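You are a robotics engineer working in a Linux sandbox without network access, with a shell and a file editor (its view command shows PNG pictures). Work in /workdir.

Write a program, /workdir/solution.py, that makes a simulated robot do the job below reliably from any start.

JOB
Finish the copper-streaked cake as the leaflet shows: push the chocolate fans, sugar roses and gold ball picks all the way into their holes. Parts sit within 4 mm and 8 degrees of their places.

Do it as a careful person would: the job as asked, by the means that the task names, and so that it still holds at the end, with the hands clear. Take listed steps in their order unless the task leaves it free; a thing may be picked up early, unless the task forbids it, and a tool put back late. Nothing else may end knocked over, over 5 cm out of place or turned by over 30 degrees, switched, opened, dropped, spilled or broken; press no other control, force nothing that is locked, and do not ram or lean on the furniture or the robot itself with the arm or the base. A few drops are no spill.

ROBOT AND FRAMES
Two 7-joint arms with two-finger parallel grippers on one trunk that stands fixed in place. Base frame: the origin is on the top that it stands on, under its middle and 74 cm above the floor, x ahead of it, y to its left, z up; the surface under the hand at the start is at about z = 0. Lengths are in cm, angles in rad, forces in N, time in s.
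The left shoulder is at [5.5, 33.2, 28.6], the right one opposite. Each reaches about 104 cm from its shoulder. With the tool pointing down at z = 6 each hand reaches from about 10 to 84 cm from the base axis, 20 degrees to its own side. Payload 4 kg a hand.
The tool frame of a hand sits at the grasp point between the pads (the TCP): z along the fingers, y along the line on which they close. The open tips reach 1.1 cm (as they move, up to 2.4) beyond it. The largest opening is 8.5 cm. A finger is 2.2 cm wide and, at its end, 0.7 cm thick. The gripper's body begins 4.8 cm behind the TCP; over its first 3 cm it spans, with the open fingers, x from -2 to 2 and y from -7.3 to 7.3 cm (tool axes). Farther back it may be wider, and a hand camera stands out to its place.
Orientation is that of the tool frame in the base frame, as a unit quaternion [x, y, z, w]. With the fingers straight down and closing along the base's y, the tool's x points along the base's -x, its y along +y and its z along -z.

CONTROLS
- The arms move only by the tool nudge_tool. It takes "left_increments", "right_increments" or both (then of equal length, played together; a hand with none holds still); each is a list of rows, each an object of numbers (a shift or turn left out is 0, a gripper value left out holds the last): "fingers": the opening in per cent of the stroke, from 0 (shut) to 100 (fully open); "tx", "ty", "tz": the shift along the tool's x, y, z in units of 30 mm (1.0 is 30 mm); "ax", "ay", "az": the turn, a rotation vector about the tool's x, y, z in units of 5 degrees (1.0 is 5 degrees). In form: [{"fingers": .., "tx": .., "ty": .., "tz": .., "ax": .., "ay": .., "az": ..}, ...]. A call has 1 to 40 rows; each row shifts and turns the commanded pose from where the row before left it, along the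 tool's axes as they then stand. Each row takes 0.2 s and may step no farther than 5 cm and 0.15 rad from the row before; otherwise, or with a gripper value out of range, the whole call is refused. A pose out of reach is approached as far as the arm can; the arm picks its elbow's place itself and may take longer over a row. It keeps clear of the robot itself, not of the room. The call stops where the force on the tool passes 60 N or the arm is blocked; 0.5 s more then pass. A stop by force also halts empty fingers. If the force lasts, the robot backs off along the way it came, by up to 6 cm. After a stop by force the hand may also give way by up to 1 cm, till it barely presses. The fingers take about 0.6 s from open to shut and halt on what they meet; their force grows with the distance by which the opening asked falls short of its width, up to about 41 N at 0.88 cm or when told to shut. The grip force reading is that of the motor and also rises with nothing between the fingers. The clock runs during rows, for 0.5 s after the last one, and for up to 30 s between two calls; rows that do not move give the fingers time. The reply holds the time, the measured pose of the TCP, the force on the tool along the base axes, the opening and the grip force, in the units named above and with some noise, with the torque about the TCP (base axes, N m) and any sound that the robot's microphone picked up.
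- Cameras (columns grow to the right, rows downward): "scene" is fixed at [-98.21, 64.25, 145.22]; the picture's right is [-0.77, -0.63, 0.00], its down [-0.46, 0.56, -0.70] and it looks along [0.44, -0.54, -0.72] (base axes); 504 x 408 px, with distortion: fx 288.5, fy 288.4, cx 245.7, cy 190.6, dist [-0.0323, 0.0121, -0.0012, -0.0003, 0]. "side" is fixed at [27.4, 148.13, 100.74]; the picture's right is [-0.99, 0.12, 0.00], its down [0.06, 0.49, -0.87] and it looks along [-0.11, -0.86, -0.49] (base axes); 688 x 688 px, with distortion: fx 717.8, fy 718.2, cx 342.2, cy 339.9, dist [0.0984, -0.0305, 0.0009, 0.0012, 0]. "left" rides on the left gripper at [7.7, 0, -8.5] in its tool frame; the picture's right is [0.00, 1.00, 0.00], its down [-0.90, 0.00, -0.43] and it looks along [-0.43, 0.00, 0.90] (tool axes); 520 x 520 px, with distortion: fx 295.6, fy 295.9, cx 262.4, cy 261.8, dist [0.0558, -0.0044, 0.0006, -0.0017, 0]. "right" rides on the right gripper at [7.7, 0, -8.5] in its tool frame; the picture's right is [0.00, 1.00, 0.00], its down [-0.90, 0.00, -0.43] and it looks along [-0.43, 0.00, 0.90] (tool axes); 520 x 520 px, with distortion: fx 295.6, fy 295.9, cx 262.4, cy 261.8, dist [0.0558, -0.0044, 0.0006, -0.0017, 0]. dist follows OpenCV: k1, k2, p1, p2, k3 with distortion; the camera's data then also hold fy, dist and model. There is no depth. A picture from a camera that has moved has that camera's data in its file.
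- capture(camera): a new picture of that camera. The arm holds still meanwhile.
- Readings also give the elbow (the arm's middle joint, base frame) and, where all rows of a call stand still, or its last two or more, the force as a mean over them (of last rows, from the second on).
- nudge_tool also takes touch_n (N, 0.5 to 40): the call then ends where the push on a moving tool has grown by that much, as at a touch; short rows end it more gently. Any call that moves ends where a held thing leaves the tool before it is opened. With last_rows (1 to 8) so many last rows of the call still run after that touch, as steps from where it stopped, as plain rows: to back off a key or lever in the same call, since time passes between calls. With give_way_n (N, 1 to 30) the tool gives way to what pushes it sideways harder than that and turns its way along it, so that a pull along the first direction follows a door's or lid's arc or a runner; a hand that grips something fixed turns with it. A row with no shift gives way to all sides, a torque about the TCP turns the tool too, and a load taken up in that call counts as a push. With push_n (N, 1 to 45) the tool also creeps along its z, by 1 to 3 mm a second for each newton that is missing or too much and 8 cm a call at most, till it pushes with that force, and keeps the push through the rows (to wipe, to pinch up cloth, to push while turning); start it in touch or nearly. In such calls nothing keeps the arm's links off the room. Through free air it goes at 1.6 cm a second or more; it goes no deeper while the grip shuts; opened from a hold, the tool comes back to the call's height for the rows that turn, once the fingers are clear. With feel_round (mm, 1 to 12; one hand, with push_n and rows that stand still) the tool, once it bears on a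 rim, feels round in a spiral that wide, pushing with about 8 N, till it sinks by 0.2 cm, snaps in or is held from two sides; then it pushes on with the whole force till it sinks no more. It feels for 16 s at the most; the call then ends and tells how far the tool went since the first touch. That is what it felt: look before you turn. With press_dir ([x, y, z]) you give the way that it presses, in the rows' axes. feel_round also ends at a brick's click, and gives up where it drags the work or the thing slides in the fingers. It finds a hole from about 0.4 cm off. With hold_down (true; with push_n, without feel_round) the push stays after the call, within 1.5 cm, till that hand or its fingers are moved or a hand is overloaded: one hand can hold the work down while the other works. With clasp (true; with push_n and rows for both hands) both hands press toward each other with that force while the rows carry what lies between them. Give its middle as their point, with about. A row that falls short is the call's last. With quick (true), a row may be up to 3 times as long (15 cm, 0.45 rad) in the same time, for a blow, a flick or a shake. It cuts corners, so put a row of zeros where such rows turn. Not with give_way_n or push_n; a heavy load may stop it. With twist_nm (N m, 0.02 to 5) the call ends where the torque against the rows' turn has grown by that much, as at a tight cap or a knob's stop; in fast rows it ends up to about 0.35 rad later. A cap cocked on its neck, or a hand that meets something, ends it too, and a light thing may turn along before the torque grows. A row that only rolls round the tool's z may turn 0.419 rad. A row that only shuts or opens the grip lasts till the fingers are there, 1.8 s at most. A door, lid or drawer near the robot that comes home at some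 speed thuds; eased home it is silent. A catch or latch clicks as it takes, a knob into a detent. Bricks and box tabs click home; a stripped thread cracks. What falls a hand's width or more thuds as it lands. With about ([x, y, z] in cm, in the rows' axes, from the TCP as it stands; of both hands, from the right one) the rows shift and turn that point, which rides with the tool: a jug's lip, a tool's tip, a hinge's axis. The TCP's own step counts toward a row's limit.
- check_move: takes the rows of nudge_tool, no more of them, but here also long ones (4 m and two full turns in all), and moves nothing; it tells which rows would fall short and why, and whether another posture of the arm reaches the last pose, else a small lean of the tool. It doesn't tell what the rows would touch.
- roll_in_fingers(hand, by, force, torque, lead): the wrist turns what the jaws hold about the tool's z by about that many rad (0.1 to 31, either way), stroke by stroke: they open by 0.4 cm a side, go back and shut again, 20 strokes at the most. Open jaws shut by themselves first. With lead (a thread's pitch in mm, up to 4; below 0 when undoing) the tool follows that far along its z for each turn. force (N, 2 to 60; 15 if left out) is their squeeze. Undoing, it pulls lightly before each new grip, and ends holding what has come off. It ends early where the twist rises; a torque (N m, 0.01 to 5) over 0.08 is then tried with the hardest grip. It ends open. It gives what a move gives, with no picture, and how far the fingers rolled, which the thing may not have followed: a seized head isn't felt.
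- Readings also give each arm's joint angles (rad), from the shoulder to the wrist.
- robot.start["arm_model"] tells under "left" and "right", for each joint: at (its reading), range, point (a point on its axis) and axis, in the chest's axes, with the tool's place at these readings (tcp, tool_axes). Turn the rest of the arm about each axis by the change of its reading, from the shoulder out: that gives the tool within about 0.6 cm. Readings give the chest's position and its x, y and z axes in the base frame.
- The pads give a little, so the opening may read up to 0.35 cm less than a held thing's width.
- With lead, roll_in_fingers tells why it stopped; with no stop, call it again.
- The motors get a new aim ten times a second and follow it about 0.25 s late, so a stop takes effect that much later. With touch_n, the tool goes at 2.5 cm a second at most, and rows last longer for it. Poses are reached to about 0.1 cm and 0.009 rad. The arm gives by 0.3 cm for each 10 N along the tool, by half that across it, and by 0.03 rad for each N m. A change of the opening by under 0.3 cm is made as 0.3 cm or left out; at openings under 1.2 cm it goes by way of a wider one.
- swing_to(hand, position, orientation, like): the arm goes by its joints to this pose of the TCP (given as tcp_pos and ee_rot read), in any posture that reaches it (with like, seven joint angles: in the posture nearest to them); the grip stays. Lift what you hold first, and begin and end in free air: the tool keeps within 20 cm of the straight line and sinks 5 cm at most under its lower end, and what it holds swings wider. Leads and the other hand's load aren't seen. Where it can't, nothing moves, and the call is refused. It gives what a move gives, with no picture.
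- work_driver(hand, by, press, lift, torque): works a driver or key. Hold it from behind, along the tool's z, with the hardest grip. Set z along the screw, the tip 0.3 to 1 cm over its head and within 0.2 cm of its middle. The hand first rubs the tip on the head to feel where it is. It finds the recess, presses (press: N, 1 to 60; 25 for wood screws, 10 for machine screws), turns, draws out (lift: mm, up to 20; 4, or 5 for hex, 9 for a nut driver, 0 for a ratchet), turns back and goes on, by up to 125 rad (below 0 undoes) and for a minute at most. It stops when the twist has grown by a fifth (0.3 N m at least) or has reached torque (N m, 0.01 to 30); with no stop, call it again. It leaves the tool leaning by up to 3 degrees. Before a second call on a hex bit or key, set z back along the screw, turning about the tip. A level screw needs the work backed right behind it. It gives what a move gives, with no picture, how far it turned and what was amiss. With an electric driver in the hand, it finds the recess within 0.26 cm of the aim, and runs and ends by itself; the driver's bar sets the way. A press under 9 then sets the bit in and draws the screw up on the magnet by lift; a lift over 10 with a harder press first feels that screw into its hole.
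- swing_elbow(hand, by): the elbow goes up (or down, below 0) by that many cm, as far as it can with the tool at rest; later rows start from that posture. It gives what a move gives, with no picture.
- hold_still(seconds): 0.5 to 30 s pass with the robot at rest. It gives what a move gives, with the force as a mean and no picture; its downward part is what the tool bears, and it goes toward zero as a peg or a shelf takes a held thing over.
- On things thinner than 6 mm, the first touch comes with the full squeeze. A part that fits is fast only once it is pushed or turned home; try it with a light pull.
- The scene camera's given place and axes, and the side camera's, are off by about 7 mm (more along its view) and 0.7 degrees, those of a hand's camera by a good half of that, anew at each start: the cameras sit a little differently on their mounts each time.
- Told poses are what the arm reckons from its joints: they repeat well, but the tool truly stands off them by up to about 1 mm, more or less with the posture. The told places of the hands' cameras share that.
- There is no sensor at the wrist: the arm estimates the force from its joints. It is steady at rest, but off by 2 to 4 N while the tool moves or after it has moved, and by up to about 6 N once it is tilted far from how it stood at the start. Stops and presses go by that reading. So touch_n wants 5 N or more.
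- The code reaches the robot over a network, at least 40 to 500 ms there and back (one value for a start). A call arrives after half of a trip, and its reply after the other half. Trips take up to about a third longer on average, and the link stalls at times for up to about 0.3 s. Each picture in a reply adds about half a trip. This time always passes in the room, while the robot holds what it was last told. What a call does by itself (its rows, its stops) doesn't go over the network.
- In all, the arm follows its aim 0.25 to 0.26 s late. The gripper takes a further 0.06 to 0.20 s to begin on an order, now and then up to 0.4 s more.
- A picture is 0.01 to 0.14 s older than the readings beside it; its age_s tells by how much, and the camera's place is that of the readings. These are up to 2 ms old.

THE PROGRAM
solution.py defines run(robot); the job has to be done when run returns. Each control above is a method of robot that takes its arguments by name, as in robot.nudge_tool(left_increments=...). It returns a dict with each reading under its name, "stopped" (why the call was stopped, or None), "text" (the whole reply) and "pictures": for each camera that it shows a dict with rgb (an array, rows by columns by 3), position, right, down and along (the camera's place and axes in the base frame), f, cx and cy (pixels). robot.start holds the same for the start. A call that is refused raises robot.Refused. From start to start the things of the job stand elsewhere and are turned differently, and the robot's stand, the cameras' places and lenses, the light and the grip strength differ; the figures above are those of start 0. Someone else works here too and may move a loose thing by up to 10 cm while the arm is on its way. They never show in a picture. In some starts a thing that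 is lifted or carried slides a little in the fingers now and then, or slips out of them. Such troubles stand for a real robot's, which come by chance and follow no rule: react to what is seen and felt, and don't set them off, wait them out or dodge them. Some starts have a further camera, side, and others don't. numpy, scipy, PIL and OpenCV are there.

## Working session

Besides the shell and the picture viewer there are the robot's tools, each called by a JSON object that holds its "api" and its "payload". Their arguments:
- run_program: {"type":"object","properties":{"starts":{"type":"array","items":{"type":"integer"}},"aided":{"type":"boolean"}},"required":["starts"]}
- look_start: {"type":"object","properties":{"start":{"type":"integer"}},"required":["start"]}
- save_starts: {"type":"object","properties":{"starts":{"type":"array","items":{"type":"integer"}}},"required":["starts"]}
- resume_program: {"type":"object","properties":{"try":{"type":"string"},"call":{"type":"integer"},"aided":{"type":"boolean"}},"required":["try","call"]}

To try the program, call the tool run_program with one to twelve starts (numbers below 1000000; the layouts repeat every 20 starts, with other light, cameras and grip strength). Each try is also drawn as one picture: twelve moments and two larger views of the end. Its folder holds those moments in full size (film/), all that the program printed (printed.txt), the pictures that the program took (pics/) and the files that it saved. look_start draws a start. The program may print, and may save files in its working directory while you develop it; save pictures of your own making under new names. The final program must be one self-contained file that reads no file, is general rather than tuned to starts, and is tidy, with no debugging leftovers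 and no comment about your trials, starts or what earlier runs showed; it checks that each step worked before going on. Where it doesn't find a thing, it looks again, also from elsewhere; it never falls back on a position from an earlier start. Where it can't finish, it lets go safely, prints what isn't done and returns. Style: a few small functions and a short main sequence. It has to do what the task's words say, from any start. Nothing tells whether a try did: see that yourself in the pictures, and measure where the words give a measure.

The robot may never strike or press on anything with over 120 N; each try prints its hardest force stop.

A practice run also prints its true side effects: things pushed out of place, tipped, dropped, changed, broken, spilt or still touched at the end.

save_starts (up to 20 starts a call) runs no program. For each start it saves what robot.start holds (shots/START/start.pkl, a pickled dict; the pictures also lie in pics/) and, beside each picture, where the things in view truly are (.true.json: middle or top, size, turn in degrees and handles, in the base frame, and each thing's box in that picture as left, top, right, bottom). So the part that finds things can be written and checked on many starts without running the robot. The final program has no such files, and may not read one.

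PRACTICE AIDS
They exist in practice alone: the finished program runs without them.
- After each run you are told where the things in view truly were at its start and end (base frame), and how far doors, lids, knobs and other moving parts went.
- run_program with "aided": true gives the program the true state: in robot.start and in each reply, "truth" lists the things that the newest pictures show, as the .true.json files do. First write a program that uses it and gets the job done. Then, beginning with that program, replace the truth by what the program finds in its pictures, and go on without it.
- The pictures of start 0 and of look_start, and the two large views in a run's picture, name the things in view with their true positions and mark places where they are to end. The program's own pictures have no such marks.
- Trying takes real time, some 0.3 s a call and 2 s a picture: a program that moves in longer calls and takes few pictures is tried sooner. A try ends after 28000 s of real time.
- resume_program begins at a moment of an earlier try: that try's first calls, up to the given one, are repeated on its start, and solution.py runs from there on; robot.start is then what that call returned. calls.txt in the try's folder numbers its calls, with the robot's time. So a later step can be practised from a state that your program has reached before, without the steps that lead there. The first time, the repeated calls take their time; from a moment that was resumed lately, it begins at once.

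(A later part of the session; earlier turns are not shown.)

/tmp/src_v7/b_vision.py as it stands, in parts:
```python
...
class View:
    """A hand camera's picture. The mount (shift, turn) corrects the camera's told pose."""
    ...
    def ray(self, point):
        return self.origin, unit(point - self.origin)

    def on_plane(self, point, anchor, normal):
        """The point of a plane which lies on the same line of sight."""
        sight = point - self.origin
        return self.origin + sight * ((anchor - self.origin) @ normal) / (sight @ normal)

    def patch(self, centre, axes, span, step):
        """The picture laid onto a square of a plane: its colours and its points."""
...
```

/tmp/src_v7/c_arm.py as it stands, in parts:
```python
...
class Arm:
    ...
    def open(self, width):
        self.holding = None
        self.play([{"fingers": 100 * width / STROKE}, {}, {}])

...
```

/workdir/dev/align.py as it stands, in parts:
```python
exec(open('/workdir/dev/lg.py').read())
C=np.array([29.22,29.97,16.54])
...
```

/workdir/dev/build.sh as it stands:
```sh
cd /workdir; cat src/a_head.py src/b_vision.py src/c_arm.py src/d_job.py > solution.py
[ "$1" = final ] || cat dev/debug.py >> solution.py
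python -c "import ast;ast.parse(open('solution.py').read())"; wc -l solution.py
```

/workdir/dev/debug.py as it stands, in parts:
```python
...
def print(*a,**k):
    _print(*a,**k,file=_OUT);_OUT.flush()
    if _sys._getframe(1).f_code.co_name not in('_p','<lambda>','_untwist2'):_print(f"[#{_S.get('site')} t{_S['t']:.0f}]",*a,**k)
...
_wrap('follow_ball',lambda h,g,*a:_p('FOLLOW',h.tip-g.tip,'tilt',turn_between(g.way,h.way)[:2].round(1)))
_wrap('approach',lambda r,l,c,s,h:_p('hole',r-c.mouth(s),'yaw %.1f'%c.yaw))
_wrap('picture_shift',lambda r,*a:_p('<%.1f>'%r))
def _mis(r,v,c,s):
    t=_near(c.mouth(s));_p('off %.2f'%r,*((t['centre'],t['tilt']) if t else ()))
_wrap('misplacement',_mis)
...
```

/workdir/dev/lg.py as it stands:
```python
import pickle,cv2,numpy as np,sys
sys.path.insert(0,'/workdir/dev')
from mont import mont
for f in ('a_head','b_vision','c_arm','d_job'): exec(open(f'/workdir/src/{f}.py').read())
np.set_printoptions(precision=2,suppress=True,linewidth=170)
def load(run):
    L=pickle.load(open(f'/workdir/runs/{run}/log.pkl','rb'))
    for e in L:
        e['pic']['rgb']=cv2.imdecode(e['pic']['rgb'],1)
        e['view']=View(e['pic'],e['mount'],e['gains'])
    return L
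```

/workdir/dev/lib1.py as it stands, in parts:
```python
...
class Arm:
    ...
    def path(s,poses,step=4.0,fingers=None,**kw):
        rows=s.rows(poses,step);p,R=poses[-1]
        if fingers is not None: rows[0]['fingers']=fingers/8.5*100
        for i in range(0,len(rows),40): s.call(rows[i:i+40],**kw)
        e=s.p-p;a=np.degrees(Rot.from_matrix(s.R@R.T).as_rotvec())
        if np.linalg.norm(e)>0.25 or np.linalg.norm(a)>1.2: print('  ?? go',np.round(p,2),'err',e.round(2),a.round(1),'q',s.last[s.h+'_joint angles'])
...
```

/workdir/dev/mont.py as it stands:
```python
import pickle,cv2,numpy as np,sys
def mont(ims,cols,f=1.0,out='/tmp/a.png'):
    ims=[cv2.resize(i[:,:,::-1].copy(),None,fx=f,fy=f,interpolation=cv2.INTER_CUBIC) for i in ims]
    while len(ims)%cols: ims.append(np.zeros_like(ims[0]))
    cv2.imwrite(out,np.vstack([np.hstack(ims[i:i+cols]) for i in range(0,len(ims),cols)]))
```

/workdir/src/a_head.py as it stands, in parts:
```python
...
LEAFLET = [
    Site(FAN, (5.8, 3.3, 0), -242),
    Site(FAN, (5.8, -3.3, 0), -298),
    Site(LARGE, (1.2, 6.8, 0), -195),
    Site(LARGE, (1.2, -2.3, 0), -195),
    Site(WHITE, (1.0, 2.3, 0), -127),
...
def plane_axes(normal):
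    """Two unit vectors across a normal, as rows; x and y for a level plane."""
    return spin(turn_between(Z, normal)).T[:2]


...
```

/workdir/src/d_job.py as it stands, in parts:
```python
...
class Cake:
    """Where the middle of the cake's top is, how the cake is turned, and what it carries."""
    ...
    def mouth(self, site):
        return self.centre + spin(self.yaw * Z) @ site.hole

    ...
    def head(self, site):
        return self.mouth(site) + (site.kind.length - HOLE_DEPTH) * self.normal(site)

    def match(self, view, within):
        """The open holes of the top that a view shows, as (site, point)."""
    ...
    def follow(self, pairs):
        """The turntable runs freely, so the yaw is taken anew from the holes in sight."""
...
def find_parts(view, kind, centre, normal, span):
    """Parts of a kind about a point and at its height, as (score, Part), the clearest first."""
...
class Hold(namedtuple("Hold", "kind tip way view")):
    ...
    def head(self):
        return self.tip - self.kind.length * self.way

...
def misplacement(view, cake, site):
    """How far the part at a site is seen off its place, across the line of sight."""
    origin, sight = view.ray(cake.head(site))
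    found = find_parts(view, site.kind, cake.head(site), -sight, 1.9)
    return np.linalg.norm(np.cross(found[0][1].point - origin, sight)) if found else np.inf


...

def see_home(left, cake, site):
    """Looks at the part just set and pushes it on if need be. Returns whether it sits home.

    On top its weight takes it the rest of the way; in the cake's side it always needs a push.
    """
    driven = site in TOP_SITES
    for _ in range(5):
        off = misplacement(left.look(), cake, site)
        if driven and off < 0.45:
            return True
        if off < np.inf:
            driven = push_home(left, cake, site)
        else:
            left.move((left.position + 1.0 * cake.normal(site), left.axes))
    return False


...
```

{"api": "run_program", "payload": {"starts": [7302,7303,7305,7306,7307,7309,7312,7313,7314,7316,7317,7318]}}

```text
start 7302: the program ran to its end; ended at 743 s after 616 calls; force stops 0; side effects: none; picture: runs/041_start7302/film.png
truly, at the start (base frame, cm): copper-streaked cake middle [29.2, 30.0, 10.4], turned -90.0 degrees; copper chocolate fan middle [24.1, 7.0, 5.3], turned -90.0 degrees; copper chocolate fan middle [24.1, -2.0, 5.3], turned -90.0 degrees; large gold ball pick middle [23.9, 65.1, 4.3], turned -90.0 degrees; large gold ball pick middle [24.0, 58.1, 4.3], turned -90.0 degrees; white sugar rose middle [18.4, 9.5, 3.9], turned -90.0 degrees; pink sugar rose middle [18.6, 2.6, 3.9], turned -90.0 degrees; pink sugar rose middle [18.6, -4.4, 3.9], turned -90.0 degrees; small gold ball pick middle [23.9, 51.0, 3.7], turned -90.0 degrees; small gold ball pick middle [18.5, 49.1, 3.7], turned -90.0 degrees; small gold ball pick middle [18.5, 54.9, 3.7], turned -90.0 degrees; small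 gold ball pick middle [18.5, 60.7, 3.7], turned -90.0 degrees; small gold ball pick middle [18.5, 66.5, 3.7], turned -90.0 degrees; cake topper leaflet middle [60.9, -8.2, 13.3], turned -90.0 degrees; low turntable platter middle [29.2, 30.0, 3.7], turned to -0.0 degrees (shut 0.0, open 360.0); cake topper board middle [31.7, 30.0, 1.7], turned -90.0 degrees
truly, at the end (base frame, cm): copper-streaked cake middle [29.2, 30.0, 10.4], turned -90.0 degrees; copper chocolate fan middle [35.0, 26.7, 17.8], turned -117.0 degrees; copper chocolate fan middle [35.0, 33.3, 17.8], turned -61.0 degrees; large gold ball pick middle [30.4, 36.7, 16.8], turned -89.0 degrees; large gold ball pick middle [30.5, 27.6, 16.8], turned -91.0 degrees; white sugar rose middle [30.3, 32.3, 16.4], turned -79.0 degrees; pink sugar rose middle [29.9, 23.1, 16.4], turned -86.0 degrees; pink sugar rose middle [25.4, 35.8, 16.4], turned -88.0 degrees; small gold ball pick middle [21.9, 32.5, 16.2], turned -89.0 degrees; small gold ball pick middle [20.2, 25.9, 12.2], turned -63.0 degrees; small gold ball pick middle [20.0, 33.6, 9.8], turned -110.0 degrees; small gold ball pick middle [25.3, 24.5, 16.2], turned -87.0 degrees; small gold ball pick middle [25.5, 30.7, 16.2], turned -88.0 degrees; low turntable platter middle [29.2, 30.0, 3.7], turned to 0.4 degrees (shut 0.0, open 360.0); cake topper board middle [31.7, 30.0, 1.7], turned -90.0 degrees; cake topper leaflet middle [60.9, -8.2, 13.3], turned -90.0 degrees
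truly, parts that move: low turntable platter turns from 0 (shut) to 360 (open) degrees: -0 at the start, -80.5 to 0.8 on the way, 0.4 at the end
chocolate fan: the part has slid in the fingers; trying again
Not done: part 5 of the leaflet, a white rose

start 7303: the program ran to its end; ended at 780 s after 537 calls; force stops 0; side effects: none; picture: runs/041_start7303/film.png
truly, at the start (base frame, cm): copper-streaked cake middle [29.2, 30.0, 10.4], turned -90.0 degrees; copper chocolate fan middle [24.1, 7.0, 5.3], turned -90.0 degrees; copper chocolate fan middle [24.1, -2.0, 5.3], turned -90.0 degrees; large gold ball pick middle [23.9, 65.1, 4.3], turned -90.0 degrees; large gold ball pick middle [24.0, 58.1, 4.3], turned -90.0 degrees; white sugar rose middle [18.4, 9.5, 3.9], turned -90.0 degrees; pink sugar rose middle [18.6, 2.6, 3.9], turned -90.0 degrees; pink sugar rose middle [18.6, -4.4, 3.9], turned -90.0 degrees; small gold ball pick middle [23.9, 51.0, 3.7], turned -90.0 degrees; small gold ball pick middle [18.5, 49.1, 3.7], turned -90.0 degrees; small gold ball pick middle [18.5, 54.9, 3.7], turned -90.0 degrees; small gold ball pick middle [18.5, 60.7, 3.7], turned -90.0 degrees; small gold ball pick middle [18.5, 66.5, 3.7], turned -90.0 degrees; cake topper leaflet middle [60.0, -2.8, 13.3], turned -90.0 degrees; low turntable platter middle [29.2, 30.0, 3.7], turned to -0.0 degrees (shut 0.0, open 360.0); cake topper board middle [31.7, 30.0, 1.7], turned -90.0 degrees
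truly, at the end (base frame, cm): copper-streaked cake middle [29.1, 30.0, 10.4], turned -90.0 degrees; copper chocolate fan middle [35.0, 26.7, 17.8], turned -118.0 degrees; copper chocolate fan middle [34.9, 33.3, 17.8], turned -62.0 degrees; large gold ball pick middle [30.4, 36.8, 16.8], turned -88.0 degrees; large gold ball pick middle [30.4, 27.6, 16.8], turned -88.0 degrees; white sugar rose middle [30.2, 32.3, 16.4], turned -84.0 degrees; pink sugar rose middle [29.8, 23.0, 16.4], turned -84.0 degrees; pink sugar rose middle [25.4, 35.7, 16.4], turned -87.0 degrees; small gold ball pick middle [21.7, 32.5, 16.2], turned -87.0 degrees; small gold ball pick middle [20.1, 25.9, 12.2], turned -64.0 degrees; small gold ball pick middle [25.1, 24.5, 16.2], turned -85.0 degrees; small gold ball pick middle [25.4, 30.8, 16.2], turned -85.0 degrees; low turntable platter middle [29.2, 30.0, 3.7], turned to 0.3 degrees (shut 0.0, open 360.0); cake topper board middle [31.7, 30.0, 1.7], turned -90.0 degrees; cake topper leaflet middle [60.0, -2.8, 13.3], turned -90.0 degrees
truly, parts that move: low turntable platter turns from 0 (shut) to 360 (open) degrees: -0 at the start, -77.7 to 0.3 on the way, 0.3 at the end
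chocolate fan: the stem meets resistance; trying again

start 7305: the program ran to its end; ended at 679 s after 523 calls; force stops 0; side effects: none; picture: runs/041_start7305/film.png
truly, at the start (base frame, cm): copper-streaked cake middle [29.2, 30.0, 10.4], turned -90.0 degrees; copper chocolate fan middle [24.1, 7.0, 5.3], turned -90.0 degrees; copper chocolate fan middle [24.1, -2.0, 5.3], turned -90.0 degrees; large gold ball pick middle [23.9, 65.1, 4.3], turned -90.0 degrees; large gold ball pick middle [24.0, 58.1, 4.3], turned -90.0 degrees; white sugar rose middle [18.4, 9.5, 3.9], turned -90.0 degrees; pink sugar rose middle [18.6, 2.6, 3.9], turned -90.0 degrees; pink sugar rose middle [18.6, -4.4, 3.9], turned -90.0 degrees; small gold ball pick middle [23.9, 51.0, 3.7], turned -90.0 degrees; small gold ball pick middle [18.5, 49.1, 3.7], turned -90.0 degrees; small gold ball pick middle [18.5, 54.9, 3.7], turned -90.0 degrees; small gold ball pick middle [18.5, 60.7, 3.7], turned -90.0 degrees; small gold ball pick middle [18.5, 66.5, 3.7], turned -90.0 degrees; cake topper leaflet middle [60.2, -7.4, 13.3], turned -91.0 degrees; low turntable platter middle [29.2, 30.0, 3.7], turned to -0.0 degrees (shut 0.0, open 360.0); low turntable middle [29.2, 30.0, 2.1], turned -90.0 degrees
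truly, at the end (base frame, cm): copper-streaked cake middle [29.1, 30.0, 10.4], turned -90.0 degrees; copper chocolate fan middle [34.9, 26.7, 17.8], turned -118.0 degrees; copper chocolate fan middle [34.9, 33.3, 17.8], turned -62.0 degrees; large gold ball pick middle [30.3, 36.8, 16.8], turned -91.0 degrees; large gold ball pick middle [30.3, 27.7, 16.8], turned -90.0 degrees; white sugar rose middle [30.1, 32.3, 16.4], turned -92.0 degrees; pink sugar rose middle [29.7, 23.1, 16.4], turned -91.0 degrees; pink sugar rose middle [25.3, 35.8, 16.4], turned -91.0 degrees; small gold ball pick middle [21.7, 32.6, 16.2], turned -93.0 degrees; small gold ball pick middle [20.0, 26.0, 12.2], turned -65.0 degrees; small gold ball pick middle [19.9, 33.8, 9.8], turned -112.0 degrees; small gold ball pick middle [25.1, 24.6, 16.2], turned -93.0 degrees; small gold ball pick middle [25.3, 30.8, 16.2], turned -93.0 degrees; low turntable platter middle [29.2, 30.0, 3.7], turned to -0.2 degrees (shut 0.0, open 360.0); low turntable middle [29.2, 30.0, 2.1], turned -90.0 degrees; cake topper board middle [31.7, 30.0, 1.7], turned -90.0 degrees
truly, parts that move: low turntable platter turns from 0 (shut) to 360 (open) degrees: -0 at the start, -77.4 to 3.8 on the way, -0.2 at the end

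start 7306: the program ran to its end; ended at 796 s after 532 calls; force stops 0; side effects: none; picture: runs/041_start7306/film.png
truly, at the start (base frame, cm): copper-streaked cake middle [29.2, 30.0, 10.4], turned -90.0 degrees; copper chocolate fan middle [24.1, 7.0, 5.3], turned -90.0 degrees; copper chocolate fan middle [24.1, -2.0, 5.3], turned -90.0 degrees; large gold ball pick middle [23.9, 65.1, 4.3], turned -90.0 degrees; large gold ball pick middle [24.0, 58.1, 4.3], turned -90.0 degrees; white sugar rose middle [18.4, 9.5, 3.9], turned -90.0 degrees; pink sugar rose middle [18.6, 2.6, 3.9], turned -90.0 degrees; pink sugar rose middle [18.6, -4.4, 3.9], turned -90.0 degrees; small gold ball pick middle [23.9, 51.0, 3.7], turned -90.0 degrees; small gold ball pick middle [18.5, 49.1, 3.7], turned -90.0 degrees; small gold ball pick middle [18.5, 54.9, 3.7], turned -90.0 degrees; small gold ball pick middle [18.5, 60.7, 3.7], turned -90.0 degrees; small gold ball pick middle [18.5, 66.5, 3.7], turned -90.0 degrees; cake topper leaflet middle [60.1, -7.7, 13.3], turned -89.0 degrees; low turntable platter middle [29.2, 30.0, 3.7], turned to -0.0 degrees (shut 0.0, open 360.0); cake topper board middle [31.7, 30.0, 1.7], turned -90.0 degrees
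truly, at the end (base frame, cm): copper-streaked cake middle [29.2, 30.0, 10.4], turned -90.0 degrees; copper chocolate fan middle [35.0, 26.7, 17.8], turned -119.0 degrees; copper chocolate fan middle [35.0, 33.3, 17.8], turned -62.0 degrees; large gold ball pick middle [30.5, 36.8, 16.8], turned -89.0 degrees; large gold ball pick middle [30.5, 27.7, 16.8], turned -91.0 degrees; white sugar rose middle [30.2, 32.3, 16.4], turned -91.0 degrees; pink sugar rose middle [29.9, 23.1, 16.4], turned -91.0 degrees; pink sugar rose middle [25.5, 35.8, 16.4], turned -91.0 degrees; small gold ball pick middle [21.9, 32.6, 16.2], turned -93.0 degrees; small gold ball pick middle [20.2, 26.0, 12.2], turned -64.0 degrees; small gold ball pick middle [20.0, 33.7, 9.8], turned -111.0 degrees; small gold ball pick middle [25.3, 24.6, 16.2], turned -92.0 degrees; small gold ball pick middle [25.5, 30.8, 16.2], turned -92.0 degrees; low turntable platter middle [29.2, 30.0, 3.7], turned to -0.0 degrees (shut 0.0, open 360.0); cake topper board middle [31.7, 30.0, 1.7], turned -90.0 degrees; cake topper leaflet middle [60.1, -7.7, 13.3], turned -89.0 degrees
truly, parts that move: low turntable platter turns from 0 (shut) to 360 (open) degrees: -0 at the start, -77.2 to 2.7 on the way, -0 at the end
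chocolate fan: the part has slid in the fingers; trying again

start 7307: the program ran to its end; ended at 730 s after 533 calls; force stops 0; side effects: none; picture: runs/041_start7307/film.png
truly, at the start (base frame, cm): copper-streaked cake middle [29.2, 30.0, 10.4], turned -90.0 degrees; copper chocolate fan middle [24.1, 7.0, 5.3], turned -90.0 degrees; copper chocolate fan middle [24.1, -2.0, 5.3], turned -90.0 degrees; large gold ball pick middle [23.9, 65.1, 4.3], turned -90.0 degrees; large gold ball pick middle [24.0, 58.1, 4.3], turned -90.0 degrees; white sugar rose middle [18.4, 9.5, 3.9], turned -90.0 degrees; pink sugar rose middle [18.6, 2.6, 3.9], turned -90.0 degrees; pink sugar rose middle [18.6, -4.4, 3.9], turned -90.0 degrees; small gold ball pick middle [23.9, 51.0, 3.7], turned -90.0 degrees; small gold ball pick middle [18.5, 49.1, 3.7], turned -90.0 degrees; small gold ball pick middle [18.5, 54.9, 3.7], turned -90.0 degrees; small gold ball pick middle [18.5, 60.7, 3.7], turned -90.0 degrees; small gold ball pick middle [18.5, 66.5, 3.7], turned -90.0 degrees; cake topper leaflet middle [60.0, -5.0, 13.3], turned -90.0 degrees; low turntable platter middle [29.2, 30.0, 3.7], turned to -0.0 degrees (shut 0.0, open 360.0); cake topper board middle [31.7, 30.0, 1.7], turned -90.0 degrees
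truly, at the end (base frame, cm): copper-streaked cake middle [29.3, 30.0, 10.4], turned -90.0 degrees; copper chocolate fan middle [35.0, 26.6, 17.8], turned -118.0 degrees; copper chocolate fan middle [35.0, 33.3, 17.8], turned -62.0 degrees; large gold ball pick middle [30.5, 36.8, 16.8], turned -89.0 degrees; large gold ball pick middle [30.5, 27.7, 16.8], turned -89.0 degrees; white sugar rose middle [30.3, 32.2, 16.4], turned -83.0 degrees; pink sugar rose middle [29.8, 23.0, 16.4], turned -85.0 degrees; pink sugar rose middle [25.5, 35.8, 16.4], turned -88.0 degrees; small gold ball pick middle [21.9, 32.6, 16.2], turned -89.0 degrees; small gold ball pick middle [20.2, 26.0, 12.2], turned -65.0 degrees; small gold ball pick middle [20.1, 33.7, 9.8], turned -113.0 degrees; small gold ball pick middle [25.3, 24.6, 16.2], turned -88.0 degrees; small gold ball pick middle [25.5, 30.7, 16.2], turned -89.0 degrees; low turntable platter middle [29.2, 30.0, 3.7], turned to -0.0 degrees (shut 0.0, open 360.0); cake topper board middle [31.7, 30.0, 1.7], turned -90.0 degrees; cake topper leaflet middle [60.0, -5.0, 13.3], turned -90.0 degrees
truly, parts that move: low turntable platter turns from 0 (shut) to 360 (open) degrees: -0 at the start, -77.3 to -0 on the way, -0 at the end
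chocolate fan: the part has slid in the fingers; trying again

start 7309: the program ran to its end; ended at 838 s after 534 calls; force stops 0; side effects: none; picture: runs/041_start7309/film.png
truly, at the start (base frame, cm): copper-streaked cake middle [29.2, 30.0, 10.4], turned -90.0 degrees; copper chocolate fan middle [24.1, 7.0, 5.3], turned -90.0 degrees; copper chocolate fan middle [24.1, -2.0, 5.3], turned -90.0 degrees; large gold ball pick middle [23.9, 65.1, 4.3], turned -90.0 degrees; large gold ball pick middle [24.0, 58.1, 4.3], turned -90.0 degrees; white sugar rose middle [18.4, 9.5, 3.9], turned -90.0 degrees; pink sugar rose middle [18.6, 2.6, 3.9], turned -90.0 degrees; pink sugar rose middle [18.6, -4.4, 3.9], turned -90.0 degrees; small gold ball pick middle [23.9, 51.0, 3.7], turned -90.0 degrees; small gold ball pick middle [18.5, 49.1, 3.7], turned -90.0 degrees; small gold ball pick middle [18.5, 54.9, 3.7], turned -90.0 degrees; small gold ball pick middle [18.5, 60.7, 3.7], turned -90.0 degrees; small gold ball pick middle [18.5, 66.5, 3.7], turned -90.0 degrees; cake topper leaflet middle [60.0, -5.5, 13.3], turned -89.0 degrees; low turntable platter middle [29.2, 30.0, 3.7], turned to -0.0 degrees (shut 0.0, open 360.0); cake topper board middle [31.7, 30.0, 1.7], turned -90.0 degrees
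truly, at the end (base frame, cm): copper-streaked cake middle [29.2, 30.0, 10.4], turned -89.0 degrees; copper chocolate fan middle [35.1, 26.8, 17.8], turned -117.0 degrees; copper chocolate fan middle [35.0, 33.4, 17.8], turned -61.0 degrees; large gold ball pick middle [30.3, 36.8, 16.8], turned -88.0 degrees; large gold ball pick middle [30.4, 27.7, 16.8], turned -90.0 degrees; white sugar rose middle [30.2, 32.3, 16.4], turned -88.0 degrees; pink sugar rose middle [29.9, 23.1, 16.4], turned -87.0 degrees; pink sugar rose middle [25.3, 35.7, 16.4], turned -87.0 degrees; small gold ball pick middle [21.8, 32.5, 16.2], turned -90.0 degrees; small gold ball pick middle [20.3, 25.8, 12.2], turned -64.0 degrees; small gold ball pick middle [20.0, 33.6, 9.8], turned -110.0 degrees; small gold ball pick middle [25.4, 24.5, 16.2], turned -90.0 degrees; small gold ball pick middle [25.4, 30.7, 16.2], turned -88.0 degrees; low turntable platter middle [29.2, 30.0, 3.7], turned to 1.0 degrees (shut 0.0, open 360.0); cake topper board middle [31.7, 30.0, 1.7], turned -90.0 degrees; cake topper leaflet middle [60.0, -5.5, 13.3], turned -89.0 degrees
truly, parts that move: low turntable platter turns from 0 (shut) to 360 (open) degrees: -0 at the start, -78.1 to 2.2 on the way, 1 at the end
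chocolate fan: the part has slid in the fingers; trying again

start 7312: the program ran to its end; ended at 725 s after 532 calls; force stops 0; side effects: none; picture: runs/041_start7312/film.png
truly, at the start (base frame, cm): copper-streaked cake middle [29.2, 30.0, 10.4], turned -90.0 degrees; copper chocolate fan middle [24.1, 7.0, 5.3], turned -90.0 degrees; copper chocolate fan middle [24.1, -2.0, 5.3], turned -90.0 degrees; large gold ball pick middle [23.9, 65.1, 4.3], turned -90.0 degrees; large gold ball pick middle [24.0, 58.1, 4.3], turned -90.0 degrees; white sugar rose middle [18.4, 9.5, 3.9], turned -90.0 degrees; pink sugar rose middle [18.6, 2.6, 3.9], turned -90.0 degrees; pink sugar rose middle [18.6, -4.4, 3.9], turned -90.0 degrees; small gold ball pick middle [23.9, 51.0, 3.7], turned -90.0 degrees; small gold ball pick middle [18.5, 49.1, 3.7], turned -90.0 degrees; small gold ball pick middle [18.5, 54.9, 3.7], turned -90.0 degrees; small gold ball pick middle [18.5, 60.7, 3.7], turned -90.0 degrees; small gold ball pick middle [18.5, 66.5, 3.7], turned -90.0 degrees; cake topper leaflet middle [60.5, -5.5, 13.3], turned -92.0 degrees; low turntable platter middle [29.2, 30.0, 3.7], turned to -0.0 degrees (shut 0.0, open 360.0); cake topper board middle [31.7, 30.0, 1.7], turned -90.0 degrees
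truly, at the end (base frame, cm): copper-streaked cake middle [29.1, 30.0, 10.4], turned -89.0 degrees; copper chocolate fan middle [35.0, 26.8, 17.8], turned -117.0 degrees; copper chocolate fan middle [34.8, 33.4, 17.8], turned -61.0 degrees; large gold ball pick middle [30.2, 36.8, 16.8], turned -89.0 degrees; large gold ball pick middle [30.4, 27.7, 16.8], turned -88.0 degrees; white sugar rose middle [30.1, 32.3, 16.4], turned -89.0 degrees; pink sugar rose middle [29.9, 23.0, 16.4], turned -87.0 degrees; pink sugar rose middle [25.3, 35.7, 16.4], turned -87.0 degrees; small gold ball pick middle [21.7, 32.4, 16.2], turned -88.0 degrees; small gold ball pick middle [20.1, 25.7, 12.2], turned -64.0 degrees; small gold ball pick middle [19.9, 33.5, 9.8], turned -109.0 degrees; small gold ball pick middle [25.3, 24.5, 16.2], turned -88.0 degrees; small gold ball pick middle [25.3, 30.7, 16.2], turned -86.0 degrees; low turntable platter middle [29.2, 30.0, 3.7], turned to 1.2 degrees (shut 0.0, open 360.0); cake topper board middle [31.7, 30.0, 1.7], turned -90.0 degrees; cake topper leaflet middle [60.5, -5.5, 13.3], turned -92.0 degrees
truly, parts that move: low turntable platter turns from 0 (shut) to 360 (open) degrees: -0 at the start, -77.8 to 1.3 on the way, 1.2 at the end
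chocolate fan: the part has slid in the fingers; trying again

start 7313: the program ran to its end; ended at 674 s after 541 calls; force stops 0; side effects: none; picture: runs/041_start7313/film.png
truly, at the start (base frame, cm): copper-streaked cake middle [29.2, 30.0, 10.4], turned -90.0 degrees; copper chocolate fan middle [24.1, 7.0, 5.3], turned -90.0 degrees; copper chocolate fan middle [24.1, -2.0, 5.3], turned -90.0 degrees; large gold ball pick middle [23.9, 65.1, 4.3], turned -90.0 degrees; large gold ball pick middle [24.0, 58.1, 4.3], turned -90.0 degrees; white sugar rose middle [18.4, 9.5, 3.9], turned -90.0 degrees; pink sugar rose middle [18.6, 2.6, 3.9], turned -90.0 degrees; pink sugar rose middle [18.6, -4.4, 3.9], turned -90.0 degrees; small gold ball pick middle [23.9, 51.0, 3.7], turned -90.0 degrees; small gold ball pick middle [18.5, 49.1, 3.7], turned -90.0 degrees; small gold ball pick middle [18.5, 54.9, 3.7], turned -90.0 degrees; small gold ball pick middle [18.5, 60.7, 3.7], turned -90.0 degrees; small gold ball pick middle [18.5, 66.5, 3.7], turned -90.0 degrees; cake topper leaflet middle [60.8, -1.6, 13.3], turned -90.0 degrees; low turntable platter middle [29.2, 30.0, 3.7], turned to -0.0 degrees (shut 0.0, open 360.0); cake topper board middle [31.7, 30.0, 1.7], turned -90.0 degrees
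truly, at the end (base frame, cm): copper-streaked cake middle [29.2, 30.0, 10.4], turned -89.0 degrees; copper chocolate fan middle [35.0, 26.8, 17.8], turned -117.0 degrees; copper chocolate fan middle [34.9, 33.4, 17.8], turned -60.0 degrees; large gold ball pick middle [30.3, 36.8, 16.8], turned -89.0 degrees; large gold ball pick middle [30.5, 27.7, 16.8], turned -90.0 degrees; white sugar rose middle [30.2, 32.3, 16.4], turned -87.0 degrees; pink sugar rose middle [29.9, 23.1, 16.4], turned -82.0 degrees; pink sugar rose middle [25.4, 35.7, 16.4], turned -82.0 degrees; small gold ball pick middle [21.8, 32.5, 16.2], turned -89.0 degrees; small gold ball pick middle [20.2, 25.8, 12.2], turned -64.0 degrees; small gold ball pick middle [19.9, 33.6, 9.8], turned -109.0 degrees; small gold ball pick middle [25.3, 24.5, 16.2], turned -89.0 degrees; small gold ball pick middle [25.4, 30.8, 16.2], turned -88.0 degrees; low turntable platter middle [29.2, 30.0, 3.7], turned to 0.7 degrees (shut 0.0, open 360.0); cake topper board middle [31.7, 30.0, 1.7], turned -90.0 degrees; cake topper leaflet middle [60.8, -1.6, 13.3], turned -90.0 degrees
truly, parts that move: low turntable platter turns from 0 (shut) to 360 (open) degrees: -0 at the start, -77.3 to 0.7 on the way, 0.7 at the end
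chocolate fan: the part has slid in the fingers; trying again
large ball pick: the part has slid in the fingers; trying again

start 7314: the program ran to its end; ended at 770 s after 556 calls; force stops 0; side effects: none; picture: runs/041_start7314/film.png
truly, at the start (base frame, cm): copper-streaked cake middle [29.2, 30.0, 10.4], turned -90.0 degrees; copper chocolate fan middle [24.1, 7.0, 5.3], turned -90.0 degrees; copper chocolate fan middle [24.1, -2.0, 5.3], turned -90.0 degrees; large gold ball pick middle [23.9, 65.1, 4.3], turned -90.0 degrees; large gold ball pick middle [24.0, 58.1, 4.3], turned -90.0 degrees; white sugar rose middle [18.4, 9.5, 3.9], turned -90.0 degrees; pink sugar rose middle [18.6, 2.6, 3.9], turned -90.0 degrees; pink sugar rose middle [18.6, -4.4, 3.9], turned -90.0 degrees; small gold ball pick middle [23.9, 51.0, 3.7], turned -90.0 degrees; small gold ball pick middle [18.5, 49.1, 3.7], turned -90.0 degrees; small gold ball pick middle [18.5, 54.9, 3.7], turned -90.0 degrees; small gold ball pick middle [18.5, 60.7, 3.7], turned -90.0 degrees; small gold ball pick middle [18.5, 66.5, 3.7], turned -90.0 degrees; cake topper leaflet middle [60.1, -6.6, 13.3], turned -88.0 degrees; low turntable platter middle [29.2, 30.0, 3.7], turned to -0.0 degrees (shut 0.0, open 360.0); cake topper board middle [31.7, 30.0, 1.7], turned -90.0 degrees
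truly, at the end (base frame, cm): copper-streaked cake middle [29.1, 30.0, 10.4], turned -90.0 degrees; copper chocolate fan middle [34.9, 26.7, 17.8], turned -118.0 degrees; copper chocolate fan middle [34.9, 33.3, 17.8], turned -62.0 degrees; large gold ball pick middle [30.4, 36.9, 16.8], turned -91.0 degrees; large gold ball pick middle [30.4, 27.8, 16.8], turned -93.0 degrees; white sugar rose middle [30.2, 32.3, 16.4], turned -95.0 degrees; pink sugar rose middle [29.7, 23.1, 16.4], turned -92.0 degrees; pink sugar rose middle [25.4, 35.9, 16.4], turned -86.0 degrees; small gold ball pick middle [21.7, 32.6, 16.2], turned -91.0 degrees; small gold ball pick middle [20.1, 26.1, 12.2], turned -65.0 degrees; small gold ball pick middle [20.0, 33.8, 9.8], turned -110.0 degrees; small gold ball pick middle [25.1, 24.6, 16.2], turned -90.0 degrees; small gold ball pick middle [25.3, 30.9, 16.2], turned -95.0 degrees; low turntable platter middle [29.2, 30.0, 3.7], turned to -0.2 degrees (shut 0.0, open 360.0); cake topper board middle [31.7, 30.0, 1.7], turned -90.0 degrees; cake topper leaflet middle [60.1, -6.6, 13.3], turned -88.0 degrees
truly, parts that move: low turntable platter turns from 0 (shut) to 360 (open) degrees: -0 at the start, -76.3 to 6.1 on the way, -0.2 at the end
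large ball pick: the part has slid in the fingers; trying again
pink rose: the stem meets resistance; trying again
small ball pick: the stem meets resistance; trying again

start 7316: the program ran to its end; ended at 780 s after 566 calls; force stops 0; side effects: none; picture: runs/041_start7316/film.png
truly, at the start (base frame, cm): copper-streaked cake middle [29.2, 30.0, 10.4], turned -90.0 degrees; copper chocolate fan middle [24.1, 7.0, 5.3], turned -90.0 degrees; copper chocolate fan middle [24.1, -2.0, 5.3], turned -90.0 degrees; large gold ball pick middle [23.9, 65.1, 4.3], turned -90.0 degrees; large gold ball pick middle [24.0, 58.1, 4.3], turned -90.0 degrees; white sugar rose middle [18.4, 9.5, 3.9], turned -90.0 degrees; pink sugar rose middle [18.6, 2.6, 3.9], turned -90.0 degrees; pink sugar rose middle [18.6, -4.4, 3.9], turned -90.0 degrees; small gold ball pick middle [23.9, 51.0, 3.7], turned -90.0 degrees; small gold ball pick middle [18.5, 49.1, 3.7], turned -90.0 degrees; small gold ball pick middle [18.5, 54.9, 3.7], turned -90.0 degrees; small gold ball pick middle [18.5, 60.7, 3.7], turned -90.0 degrees; small gold ball pick middle [18.5, 66.5, 3.7], turned -90.0 degrees; cake topper leaflet middle [61.2, -4.7, 13.3], turned -90.0 degrees; low turntable platter middle [29.2, 30.0, 3.7], turned to -0.0 degrees (shut 0.0, open 360.0); cake topper board middle [31.7, 30.0, 1.7], turned -90.0 degrees
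truly, at the end (base frame, cm): copper-streaked cake middle [29.2, 30.0, 10.4], turned -90.0 degrees; copper chocolate fan middle [34.9, 26.7, 17.8], turned -118.0 degrees; copper chocolate fan middle [35.0, 33.3, 17.8], turned -62.0 degrees; large gold ball pick middle [30.4, 36.9, 16.8], turned -90.0 degrees; large gold ball pick middle [30.3, 27.8, 16.8], turned -92.0 degrees; white sugar rose middle [30.2, 32.4, 16.4], turned -87.0 degrees; pink sugar rose middle [29.8, 23.2, 16.4], turned -84.0 degrees; pink sugar rose middle [25.4, 35.9, 16.4], turned -81.0 degrees; small gold ball pick middle [21.8, 32.7, 16.2], turned -93.0 degrees; small gold ball pick middle [20.1, 26.0, 12.2], turned -66.0 degrees; small gold ball pick middle [25.2, 24.6, 16.2], turned -92.0 degrees; small gold ball pick middle [25.3, 30.9, 16.2], turned -91.0 degrees; low turntable platter middle [29.2, 30.0, 3.7], turned to -0.3 degrees (shut 0.0, open 360.0); cake topper board middle [31.7, 30.0, 1.7], turned -90.0 degrees; cake topper leaflet middle [61.2, -4.7, 13.3], turned -90.0 degrees
truly, parts that move: low turntable platter turns from 0 (shut) to 360 (open) degrees: -0 at the start, -77.4 to 4.7 on the way, -0.3 at the end
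chocolate fan: the part has slid in the fingers; trying again
large ball pick: the part has slid in the fingers; trying again
white rose: the part has slid in the fingers; trying again
small ball pick: the part has slid in the fingers; trying again

start 7317: the program ran to its end; ended at 798 s after 542 calls; force stops 0; side effects: none; picture: runs/041_start7317/film.png
truly, at the start (base frame, cm): copper-streaked cake middle [29.2, 30.0, 10.4], turned -90.0 degrees; copper chocolate fan middle [24.1, 7.0, 5.3], turned -90.0 degrees; copper chocolate fan middle [24.1, -2.0, 5.3], turned -90.0 degrees; large gold ball pick middle [23.9, 65.1, 4.3], turned -90.0 degrees; large gold ball pick middle [24.0, 58.1, 4.3], turned -90.0 degrees; white sugar rose middle [18.4, 9.5, 3.9], turned -90.0 degrees; pink sugar rose middle [18.6, 2.6, 3.9], turned -90.0 degrees; pink sugar rose middle [18.6, -4.4, 3.9], turned -90.0 degrees; small gold ball pick middle [23.9, 51.0, 3.7], turned -90.0 degrees; small gold ball pick middle [18.5, 49.1, 3.7], turned -90.0 degrees; small gold ball pick middle [18.5, 54.9, 3.7], turned -90.0 degrees; small gold ball pick middle [18.5, 60.7, 3.7], turned -90.0 degrees; small gold ball pick middle [18.5, 66.5, 3.7], turned -90.0 degrees; cake topper leaflet middle [60.1, -6.4, 13.3], turned -91.0 degrees; low turntable platter middle [29.2, 30.0, 3.7], turned to -0.0 degrees (shut 0.0, open 360.0); cake topper board middle [31.7, 30.0, 1.7], turned -90.0 degrees
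truly, at the end (base frame, cm): copper-streaked cake middle [29.1, 30.0, 10.4], turned -90.0 degrees; copper chocolate fan middle [34.9, 26.7, 17.8], turned -117.0 degrees; copper chocolate fan middle [34.9, 33.3, 17.8], turned -62.0 degrees; large gold ball pick middle [30.3, 36.8, 16.8], turned -90.0 degrees; large gold ball pick middle [30.3, 27.7, 16.8], turned -88.0 degrees; white sugar rose middle [30.1, 32.3, 16.4], turned -89.0 degrees; pink sugar rose middle [29.7, 23.1, 16.4], turned -89.0 degrees; pink sugar rose middle [25.3, 35.8, 16.4], turned -83.0 degrees; small gold ball pick middle [21.7, 32.5, 16.2], turned -93.0 degrees; small gold ball pick middle [20.1, 25.9, 12.2], turned -65.0 degrees; small gold ball pick middle [19.9, 33.6, 9.8], turned -110.0 degrees; small gold ball pick middle [25.2, 24.6, 16.2], turned -92.0 degrees; small gold ball pick middle [25.3, 30.8, 16.2], turned -94.0 degrees; low turntable platter middle [29.2, 30.0, 3.7], turned to 0.3 degrees (shut 0.0, open 360.0); cake topper board middle [31.7, 30.0, 1.7], turned -90.0 degrees; cake topper leaflet middle [60.1, -6.4, 13.3], turned -91.0 degrees
truly, parts that move: low turntable platter turns from 0 (shut) to 360 (open) degrees: -0 at the start, -77.5 to 3 on the way, 0.3 at the end
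pink rose: the part has slid in the fingers; trying again
small ball pick: the part has slid in the fingers; trying again

start 7318: the program ran to its end; ended at 696 s after 538 calls; force stops 0; side effects: none; picture: runs/041_start7318/film.png
truly, at the start (base frame, cm): copper-streaked cake middle [29.2, 30.0, 10.4], turned -90.0 degrees; copper chocolate fan middle [24.1, 7.0, 5.3], turned -90.0 degrees; copper chocolate fan middle [24.1, -2.0, 5.3], turned -90.0 degrees; large gold ball pick middle [23.9, 65.1, 4.3], turned -90.0 degrees; large gold ball pick middle [24.0, 58.1, 4.3], turned -90.0 degrees; white sugar rose middle [18.4, 9.5, 3.9], turned -90.0 degrees; pink sugar rose middle [18.6, 2.6, 3.9], turned -90.0 degrees; pink sugar rose middle [18.6, -4.4, 3.9], turned -90.0 degrees; small gold ball pick middle [23.9, 51.0, 3.7], turned -90.0 degrees; small gold ball pick middle [18.5, 49.1, 3.7], turned -90.0 degrees; small gold ball pick middle [18.5, 54.9, 3.7], turned -90.0 degrees; small gold ball pick middle [18.5, 60.7, 3.7], turned -90.0 degrees; small gold ball pick middle [18.5, 66.5, 3.7], turned -90.0 degrees; cake topper leaflet middle [59.4, -3.6, 13.3], turned -90.0 degrees; low turntable platter middle [29.2, 30.0, 3.7], turned to -0.0 degrees (shut 0.0, open 360.0); low turntable middle [29.2, 30.0, 2.1], turned -90.0 degrees
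truly, at the end (base frame, cm): copper-streaked cake middle [29.3, 30.0, 10.4], turned -89.0 degrees; copper chocolate fan middle [35.2, 26.7, 17.8], turned -117.0 degrees; copper chocolate fan middle [35.0, 33.4, 17.8], turned -61.0 degrees; large gold ball pick middle [30.3, 36.8, 16.8], turned -88.0 degrees; large gold ball pick middle [30.6, 27.7, 16.8], turned -87.0 degrees; white sugar rose middle [30.2, 32.3, 16.4], turned -87.0 degrees; pink sugar rose middle [30.1, 23.1, 16.4], turned -85.0 degrees; pink sugar rose middle [25.4, 35.7, 16.4], turned -86.0 degrees; small gold ball pick middle [21.8, 32.4, 16.2], turned -87.0 degrees; small gold ball pick middle [20.3, 25.8, 12.2], turned -64.0 degrees; small gold ball pick middle [20.1, 33.5, 9.8], turned -111.0 degrees; small gold ball pick middle [25.4, 24.5, 16.2], turned -86.0 degrees; small gold ball pick middle [25.5, 30.7, 16.2], turned -87.0 degrees; low turntable platter middle [29.2, 30.0, 3.7], turned to 1.1 degrees (shut 0.0, open 360.0); low turntable middle [29.2, 30.0, 2.1], turned -90.0 degrees; cake topper board middle [31.7, 30.0, 1.7], turned -90.0 degrees
truly, parts that move: low turntable platter turns from 0 (shut) to 360 (open) degrees: -0 at the start, -77.4 to 1.1 on the way, 1.1 at the end
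pink rose: the stem meets resistance; trying again
```

```bash
cd /workdir && python - <<'EOF'
exec(open('/workdir/dev/lg.py').read())
from PIL import Image
import glob,os
def nums(r): return sorted(int(os.path.basename(p)[:3]) for p in glob.glob(f'runs/{r}/pics/*_left.png'))
n=nums('041_start7302');g=[b for a,b in zip(n,n[1:]) if b-a>=15];print(g)
first=n[n.index(g[0])-1];print(first)
ld=lambda r,k:np.array(Image.open(f'runs/{r}/pics/{k:03d}_left.png').convert('RGB'))
ims=[ld('041_start7302',k) for k in (first,g[1])]
for r in ('041_start7303','041_start7316'):
    n=nums(r);g=[b for a,b in zip(n,n[1:]) if b-a>=15];ims.append(ld(r,g[-1]))
mont(ims,4,0.7)
EOF
cat runs/041_start7302/pics/$(ls runs/041_start7302/pics | grep left.json | sed -n 60p) | head -c 600
```

```text
[274, 291, 307, 324, 344, 592, 652]
257
{"position": [34.76, 38.91, 30.74], "right": [0.8147, -0.5793, 0.0248], "down": [-0.5258, -0.72, 0.4528], "along": [-0.2444, -0.3819, -0.8912], "f": 295.6, "cx": 262.4, "cy": 261.8, "fy": 295.9, "dist": [0.0558, -0.0044, 0.0006, -0.0017, 0], "model": "radial", "age_s": 0.123}
```

View /tmp/a.png

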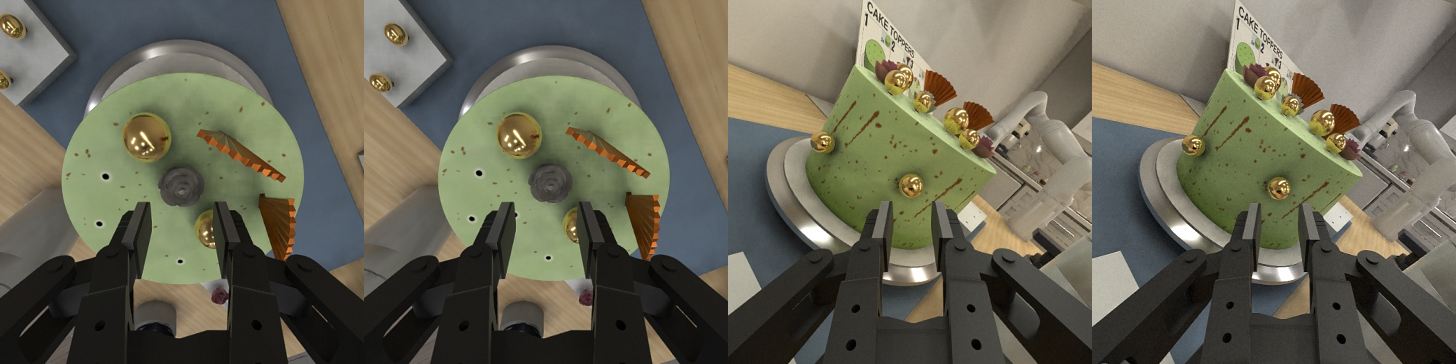

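```bash
cd /workdir && sh dev/build.sh
```

```text
1144 solution.py
```

{"api": "run_program", "payload": {"starts": [7302]}}

```text
start 7302: the program ran to its end; ended at 709 s after 555 calls; force stops 0; side effects: none; picture: runs/042_start7302/film.png
truly, at the start (base frame, cm): copper-streaked cake middle [29.2, 30.0, 10.4], turned -90.0 degrees; copper chocolate fan middle [24.1, 7.0, 5.3], turned -90.0 degrees; copper chocolate fan middle [24.1, -2.0, 5.3], turned -90.0 degrees; large gold ball pick middle [23.9, 65.1, 4.3], turned -90.0 degrees; large gold ball pick middle [24.0, 58.1, 4.3], turned -90.0 degrees; white sugar rose middle [18.4, 9.5, 3.9], turned -90.0 degrees; pink sugar rose middle [18.6, 2.6, 3.9], turned -90.0 degrees; pink sugar rose middle [18.6, -4.4, 3.9], turned -90.0 degrees; small gold ball pick middle [23.9, 51.0, 3.7], turned -90.0 degrees; small gold ball pick middle [18.5, 49.1, 3.7], turned -90.0 degrees; small gold ball pick middle [18.5, 54.9, 3.7], turned -90.0 degrees; small gold ball pick middle [18.5, 60.7, 3.7], turned -90.0 degrees; small gold ball pick middle [18.5, 66.5, 3.7], turned -90.0 degrees; cake topper leaflet middle [60.9, -8.2, 13.3], turned -90.0 degrees; low turntable platter middle [29.2, 30.0, 3.7], turned to -0.0 degrees (shut 0.0, open 360.0); cake topper board middle [31.7, 30.0, 1.7], turned -90.0 degrees
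truly, at the end (base frame, cm): copper-streaked cake middle [29.2, 30.0, 10.4], turned -90.0 degrees; copper chocolate fan middle [35.0, 26.7, 17.8], turned -118.0 degrees; copper chocolate fan middle [34.9, 33.3, 17.8], turned -62.0 degrees; large gold ball pick middle [30.4, 36.7, 16.8], turned -90.0 degrees; large gold ball pick middle [30.5, 27.7, 16.8], turned -91.0 degrees; white sugar rose middle [30.2, 32.2, 16.4], turned -86.0 degrees; pink sugar rose middle [29.9, 23.0, 16.4], turned -83.0 degrees; pink sugar rose middle [25.4, 35.7, 16.4], turned -90.0 degrees; small gold ball pick middle [21.8, 32.5, 16.2], turned -90.0 degrees; small gold ball pick middle [20.2, 25.9, 12.2], turned -64.0 degrees; small gold ball pick middle [20.0, 33.6, 9.8], turned -109.0 degrees; small gold ball pick middle [25.3, 24.5, 16.2], turned -91.0 degrees; small gold ball pick middle [25.4, 30.7, 16.2], turned -92.0 degrees; low turntable platter middle [29.2, 30.0, 3.7], turned to 0.3 degrees (shut 0.0, open 360.0); cake topper board middle [31.7, 30.0, 1.7], turned -90.0 degrees; cake topper leaflet middle [60.9, -8.2, 13.3], turned -90.0 degrees
truly, parts that move: low turntable platter turns from 0 (shut) to 360 (open) degrees: -0 at the start, -77.7 to 2.6 on the way, 0.3 at the end
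[#2 t194] large ball pick: the part has slid in the fingers; trying again
[#2 t208] large ball pick: the part has slid in the fingers; trying again
```

```bash
cd /workdir && cp /tmp/final_v8.py solution.py; R=$(ls -d runs/04*_start7302 | tail -1); echo $R; grep -v ^stock $R/trace.txt | sed -E 's/<[0-9.]+> //g' | sed -n 3,10p | cut -c1-700
```

```text
runs/042_start7302
cal [ 0.21  0.44  0.25 -0.06 -0.3   0.03] [29.3  30.   16.48] 0.14 [0.99 1.   1.01]
#0 t56 | tip [ 0.1  -0.05 -0.  ] tilt [0.1 0.5] N 24.9 hole [-0.06 -0.08  0.  ] yaw 0.2 1.0 2.1 -0.5 2.1 1.5 1.0 1.4 2.4 3.1 off 0.20 
#1 t100 | tip [ 0.17 -0.13  2.94] tilt [0.8 0.8] N 24.8 REGRIP | tip [ 0.    0.02 -0.1 ] tilt [-0.5  1.1] N 25.1 hole [-0.05  0.01 -0.  ] yaw -0.6 1.6 0.7 -0.2 -0.8 -0.4 1.0 0.7 1.6 2.2 off 0.06 
#2 t166 | tip [ 0.19  0.1  -0.28] tilt [-1.9  1.2] N 6.8 hole [ 0.04 -0.05 -0.  ] yaw -0.1 large ball pick: the part has slid in the fingers; trying again
| tip [ 0.15 -0.02 -0.75] tilt [-1.   1.4] N 7.3 hole [ 0.03 -0.02  0.  ] yaw -0.2 large ball pick: the part has slid in the fingers; trying again
| tip [ 0.32 -0.08 -1.1 ] tilt [-0.   1.6] N 6.5 hole [ 0.05 -0.05  0.  ] yaw -0.1 1.4 0.7 0.5 2.1 1.4 1.0 0.9 1.2 2.0 off 0.12 
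#3 t236 | tip [-0.2   0.29 -0.08] tilt [-4.  -1.7] N 6.0 hole [ 0.   -0.05 -0.  ] yaw -0.6 -0.4 1.2 1.0 0.9 1.7 -1.0 0.8 2.3 2.1 off 0.13 
#4 t275 | tip [ 0.09 -0.32 -0.06] tilt [4.3 1.5] N 13.6 hole [ 0.02 -0.06 -0.  ] yaw 1.1 1.5 0.3 1.1 0.6 0.3 1.3 1.1 1.5 2.9 off 0.36 
```

```bash
cd /workdir && python - <<'EOF'
exec(open('/workdir/dev/lg.py').read())
import json
from PIL import Image
L=pickle.load(open('runs/042_start7302/log.pkl','rb'))
e=[e for e in L if e['fn']=='see_home' and e['site']==4][0]
s=LEAFLET[4];ims=[]
def ev(pic,yaw):
    v=View(pic,e['mount'],e['gains']);c=Cake(e['cake'][0]);c.yaw=yaw;c.filled=LEAFLET[:5]
    p=c.match(v,1.5);c.follow(p);c.follow(c.match(v,1.0));res=[h-c.mouth(t) for t,h in p]
    o,si=v.ray(c.head(s));f=find_parts(v,s.kind,c.head(s),-si,1.9)
    print('yaw %.1f'%c.yaw,'hole res',np.mean(res,0),[(round(a,2),b.point-c.head(s)) for a,b in f],'off %.2f'%misplacement(v,c,s),'sight',si)
    col,pts=v.patch(c.head(s)-0.45*Z,plane_axes(-si),2.6,0.02);col=np.clip(col*1.5,0,255).astype(np.uint8).copy()
    cv2.circle(col,(130,130),75,(255,0,0),1)
    q=v.on_plane(f[0][1].point-0.45*Z,c.head(s)-0.45*Z,-si)-(c.head(s)-0.45*Z);uv=plane_axes(-si)@q/0.02+130
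    cv2.circle(col,(int(uv[0]),int(uv[1])),75,(0,0,255),1);ims.append(col)
e['pic']['rgb']=cv2.imdecode(e['pic']['rgb'],1);print(e['cake']);ev(e['pic'],e['cake'][1])
for n in (257,274,291,324):
    J=json.load(open(f'runs/041_start7302/pics/{n}_left.json'));J={k:(np.array(v) if isinstance(v,list) else v) for k,v in J.items()}
    J['rgb']=np.array(Image.open(f'runs/041_start7302/pics/{n}_left.png').convert('RGB'));ev(J,0)
mont(ims,5,1)
EOF
```

```text
(array([29.3 , 30.  , 16.48]), np.float64(1.1271072941526592))
yaw -0.2 hole res [ 0.01 -0.02 -0.  ] [(np.float32(0.56), array([ 0.18, -0.25,  0.  ]))] off 0.30 sight [-0.25 -0.41 -0.88]
yaw -2.6 hole res [ 0.05 -0.01 -0.  ] [(np.float32(0.57), array([ 0.25, -0.2 ,  0.  ]))] off 0.32 sight [-0.27 -0.39 -0.88]
yaw -2.5 hole res [ 0.03 -0.02 -0.  ] [(np.float32(0.58), array([ 0.27, -0.27,  0.  ]))] off 0.38 sight [-0.25 -0.36 -0.9 ]
yaw -2.7 hole res [ 0.06 -0.01  0.  ] [(np.float32(0.56), array([ 0.22, -0.21,  0.  ]))] off 0.30 sight [-0.25 -0.36 -0.9 ]
yaw -2.7 hole res [ 0.03 -0.   -0.  ] [(np.float32(0.59), array([ 0.23, -0.21,  0.  ]))] off 0.31 sight [-0.26 -0.37 -0.89]
```

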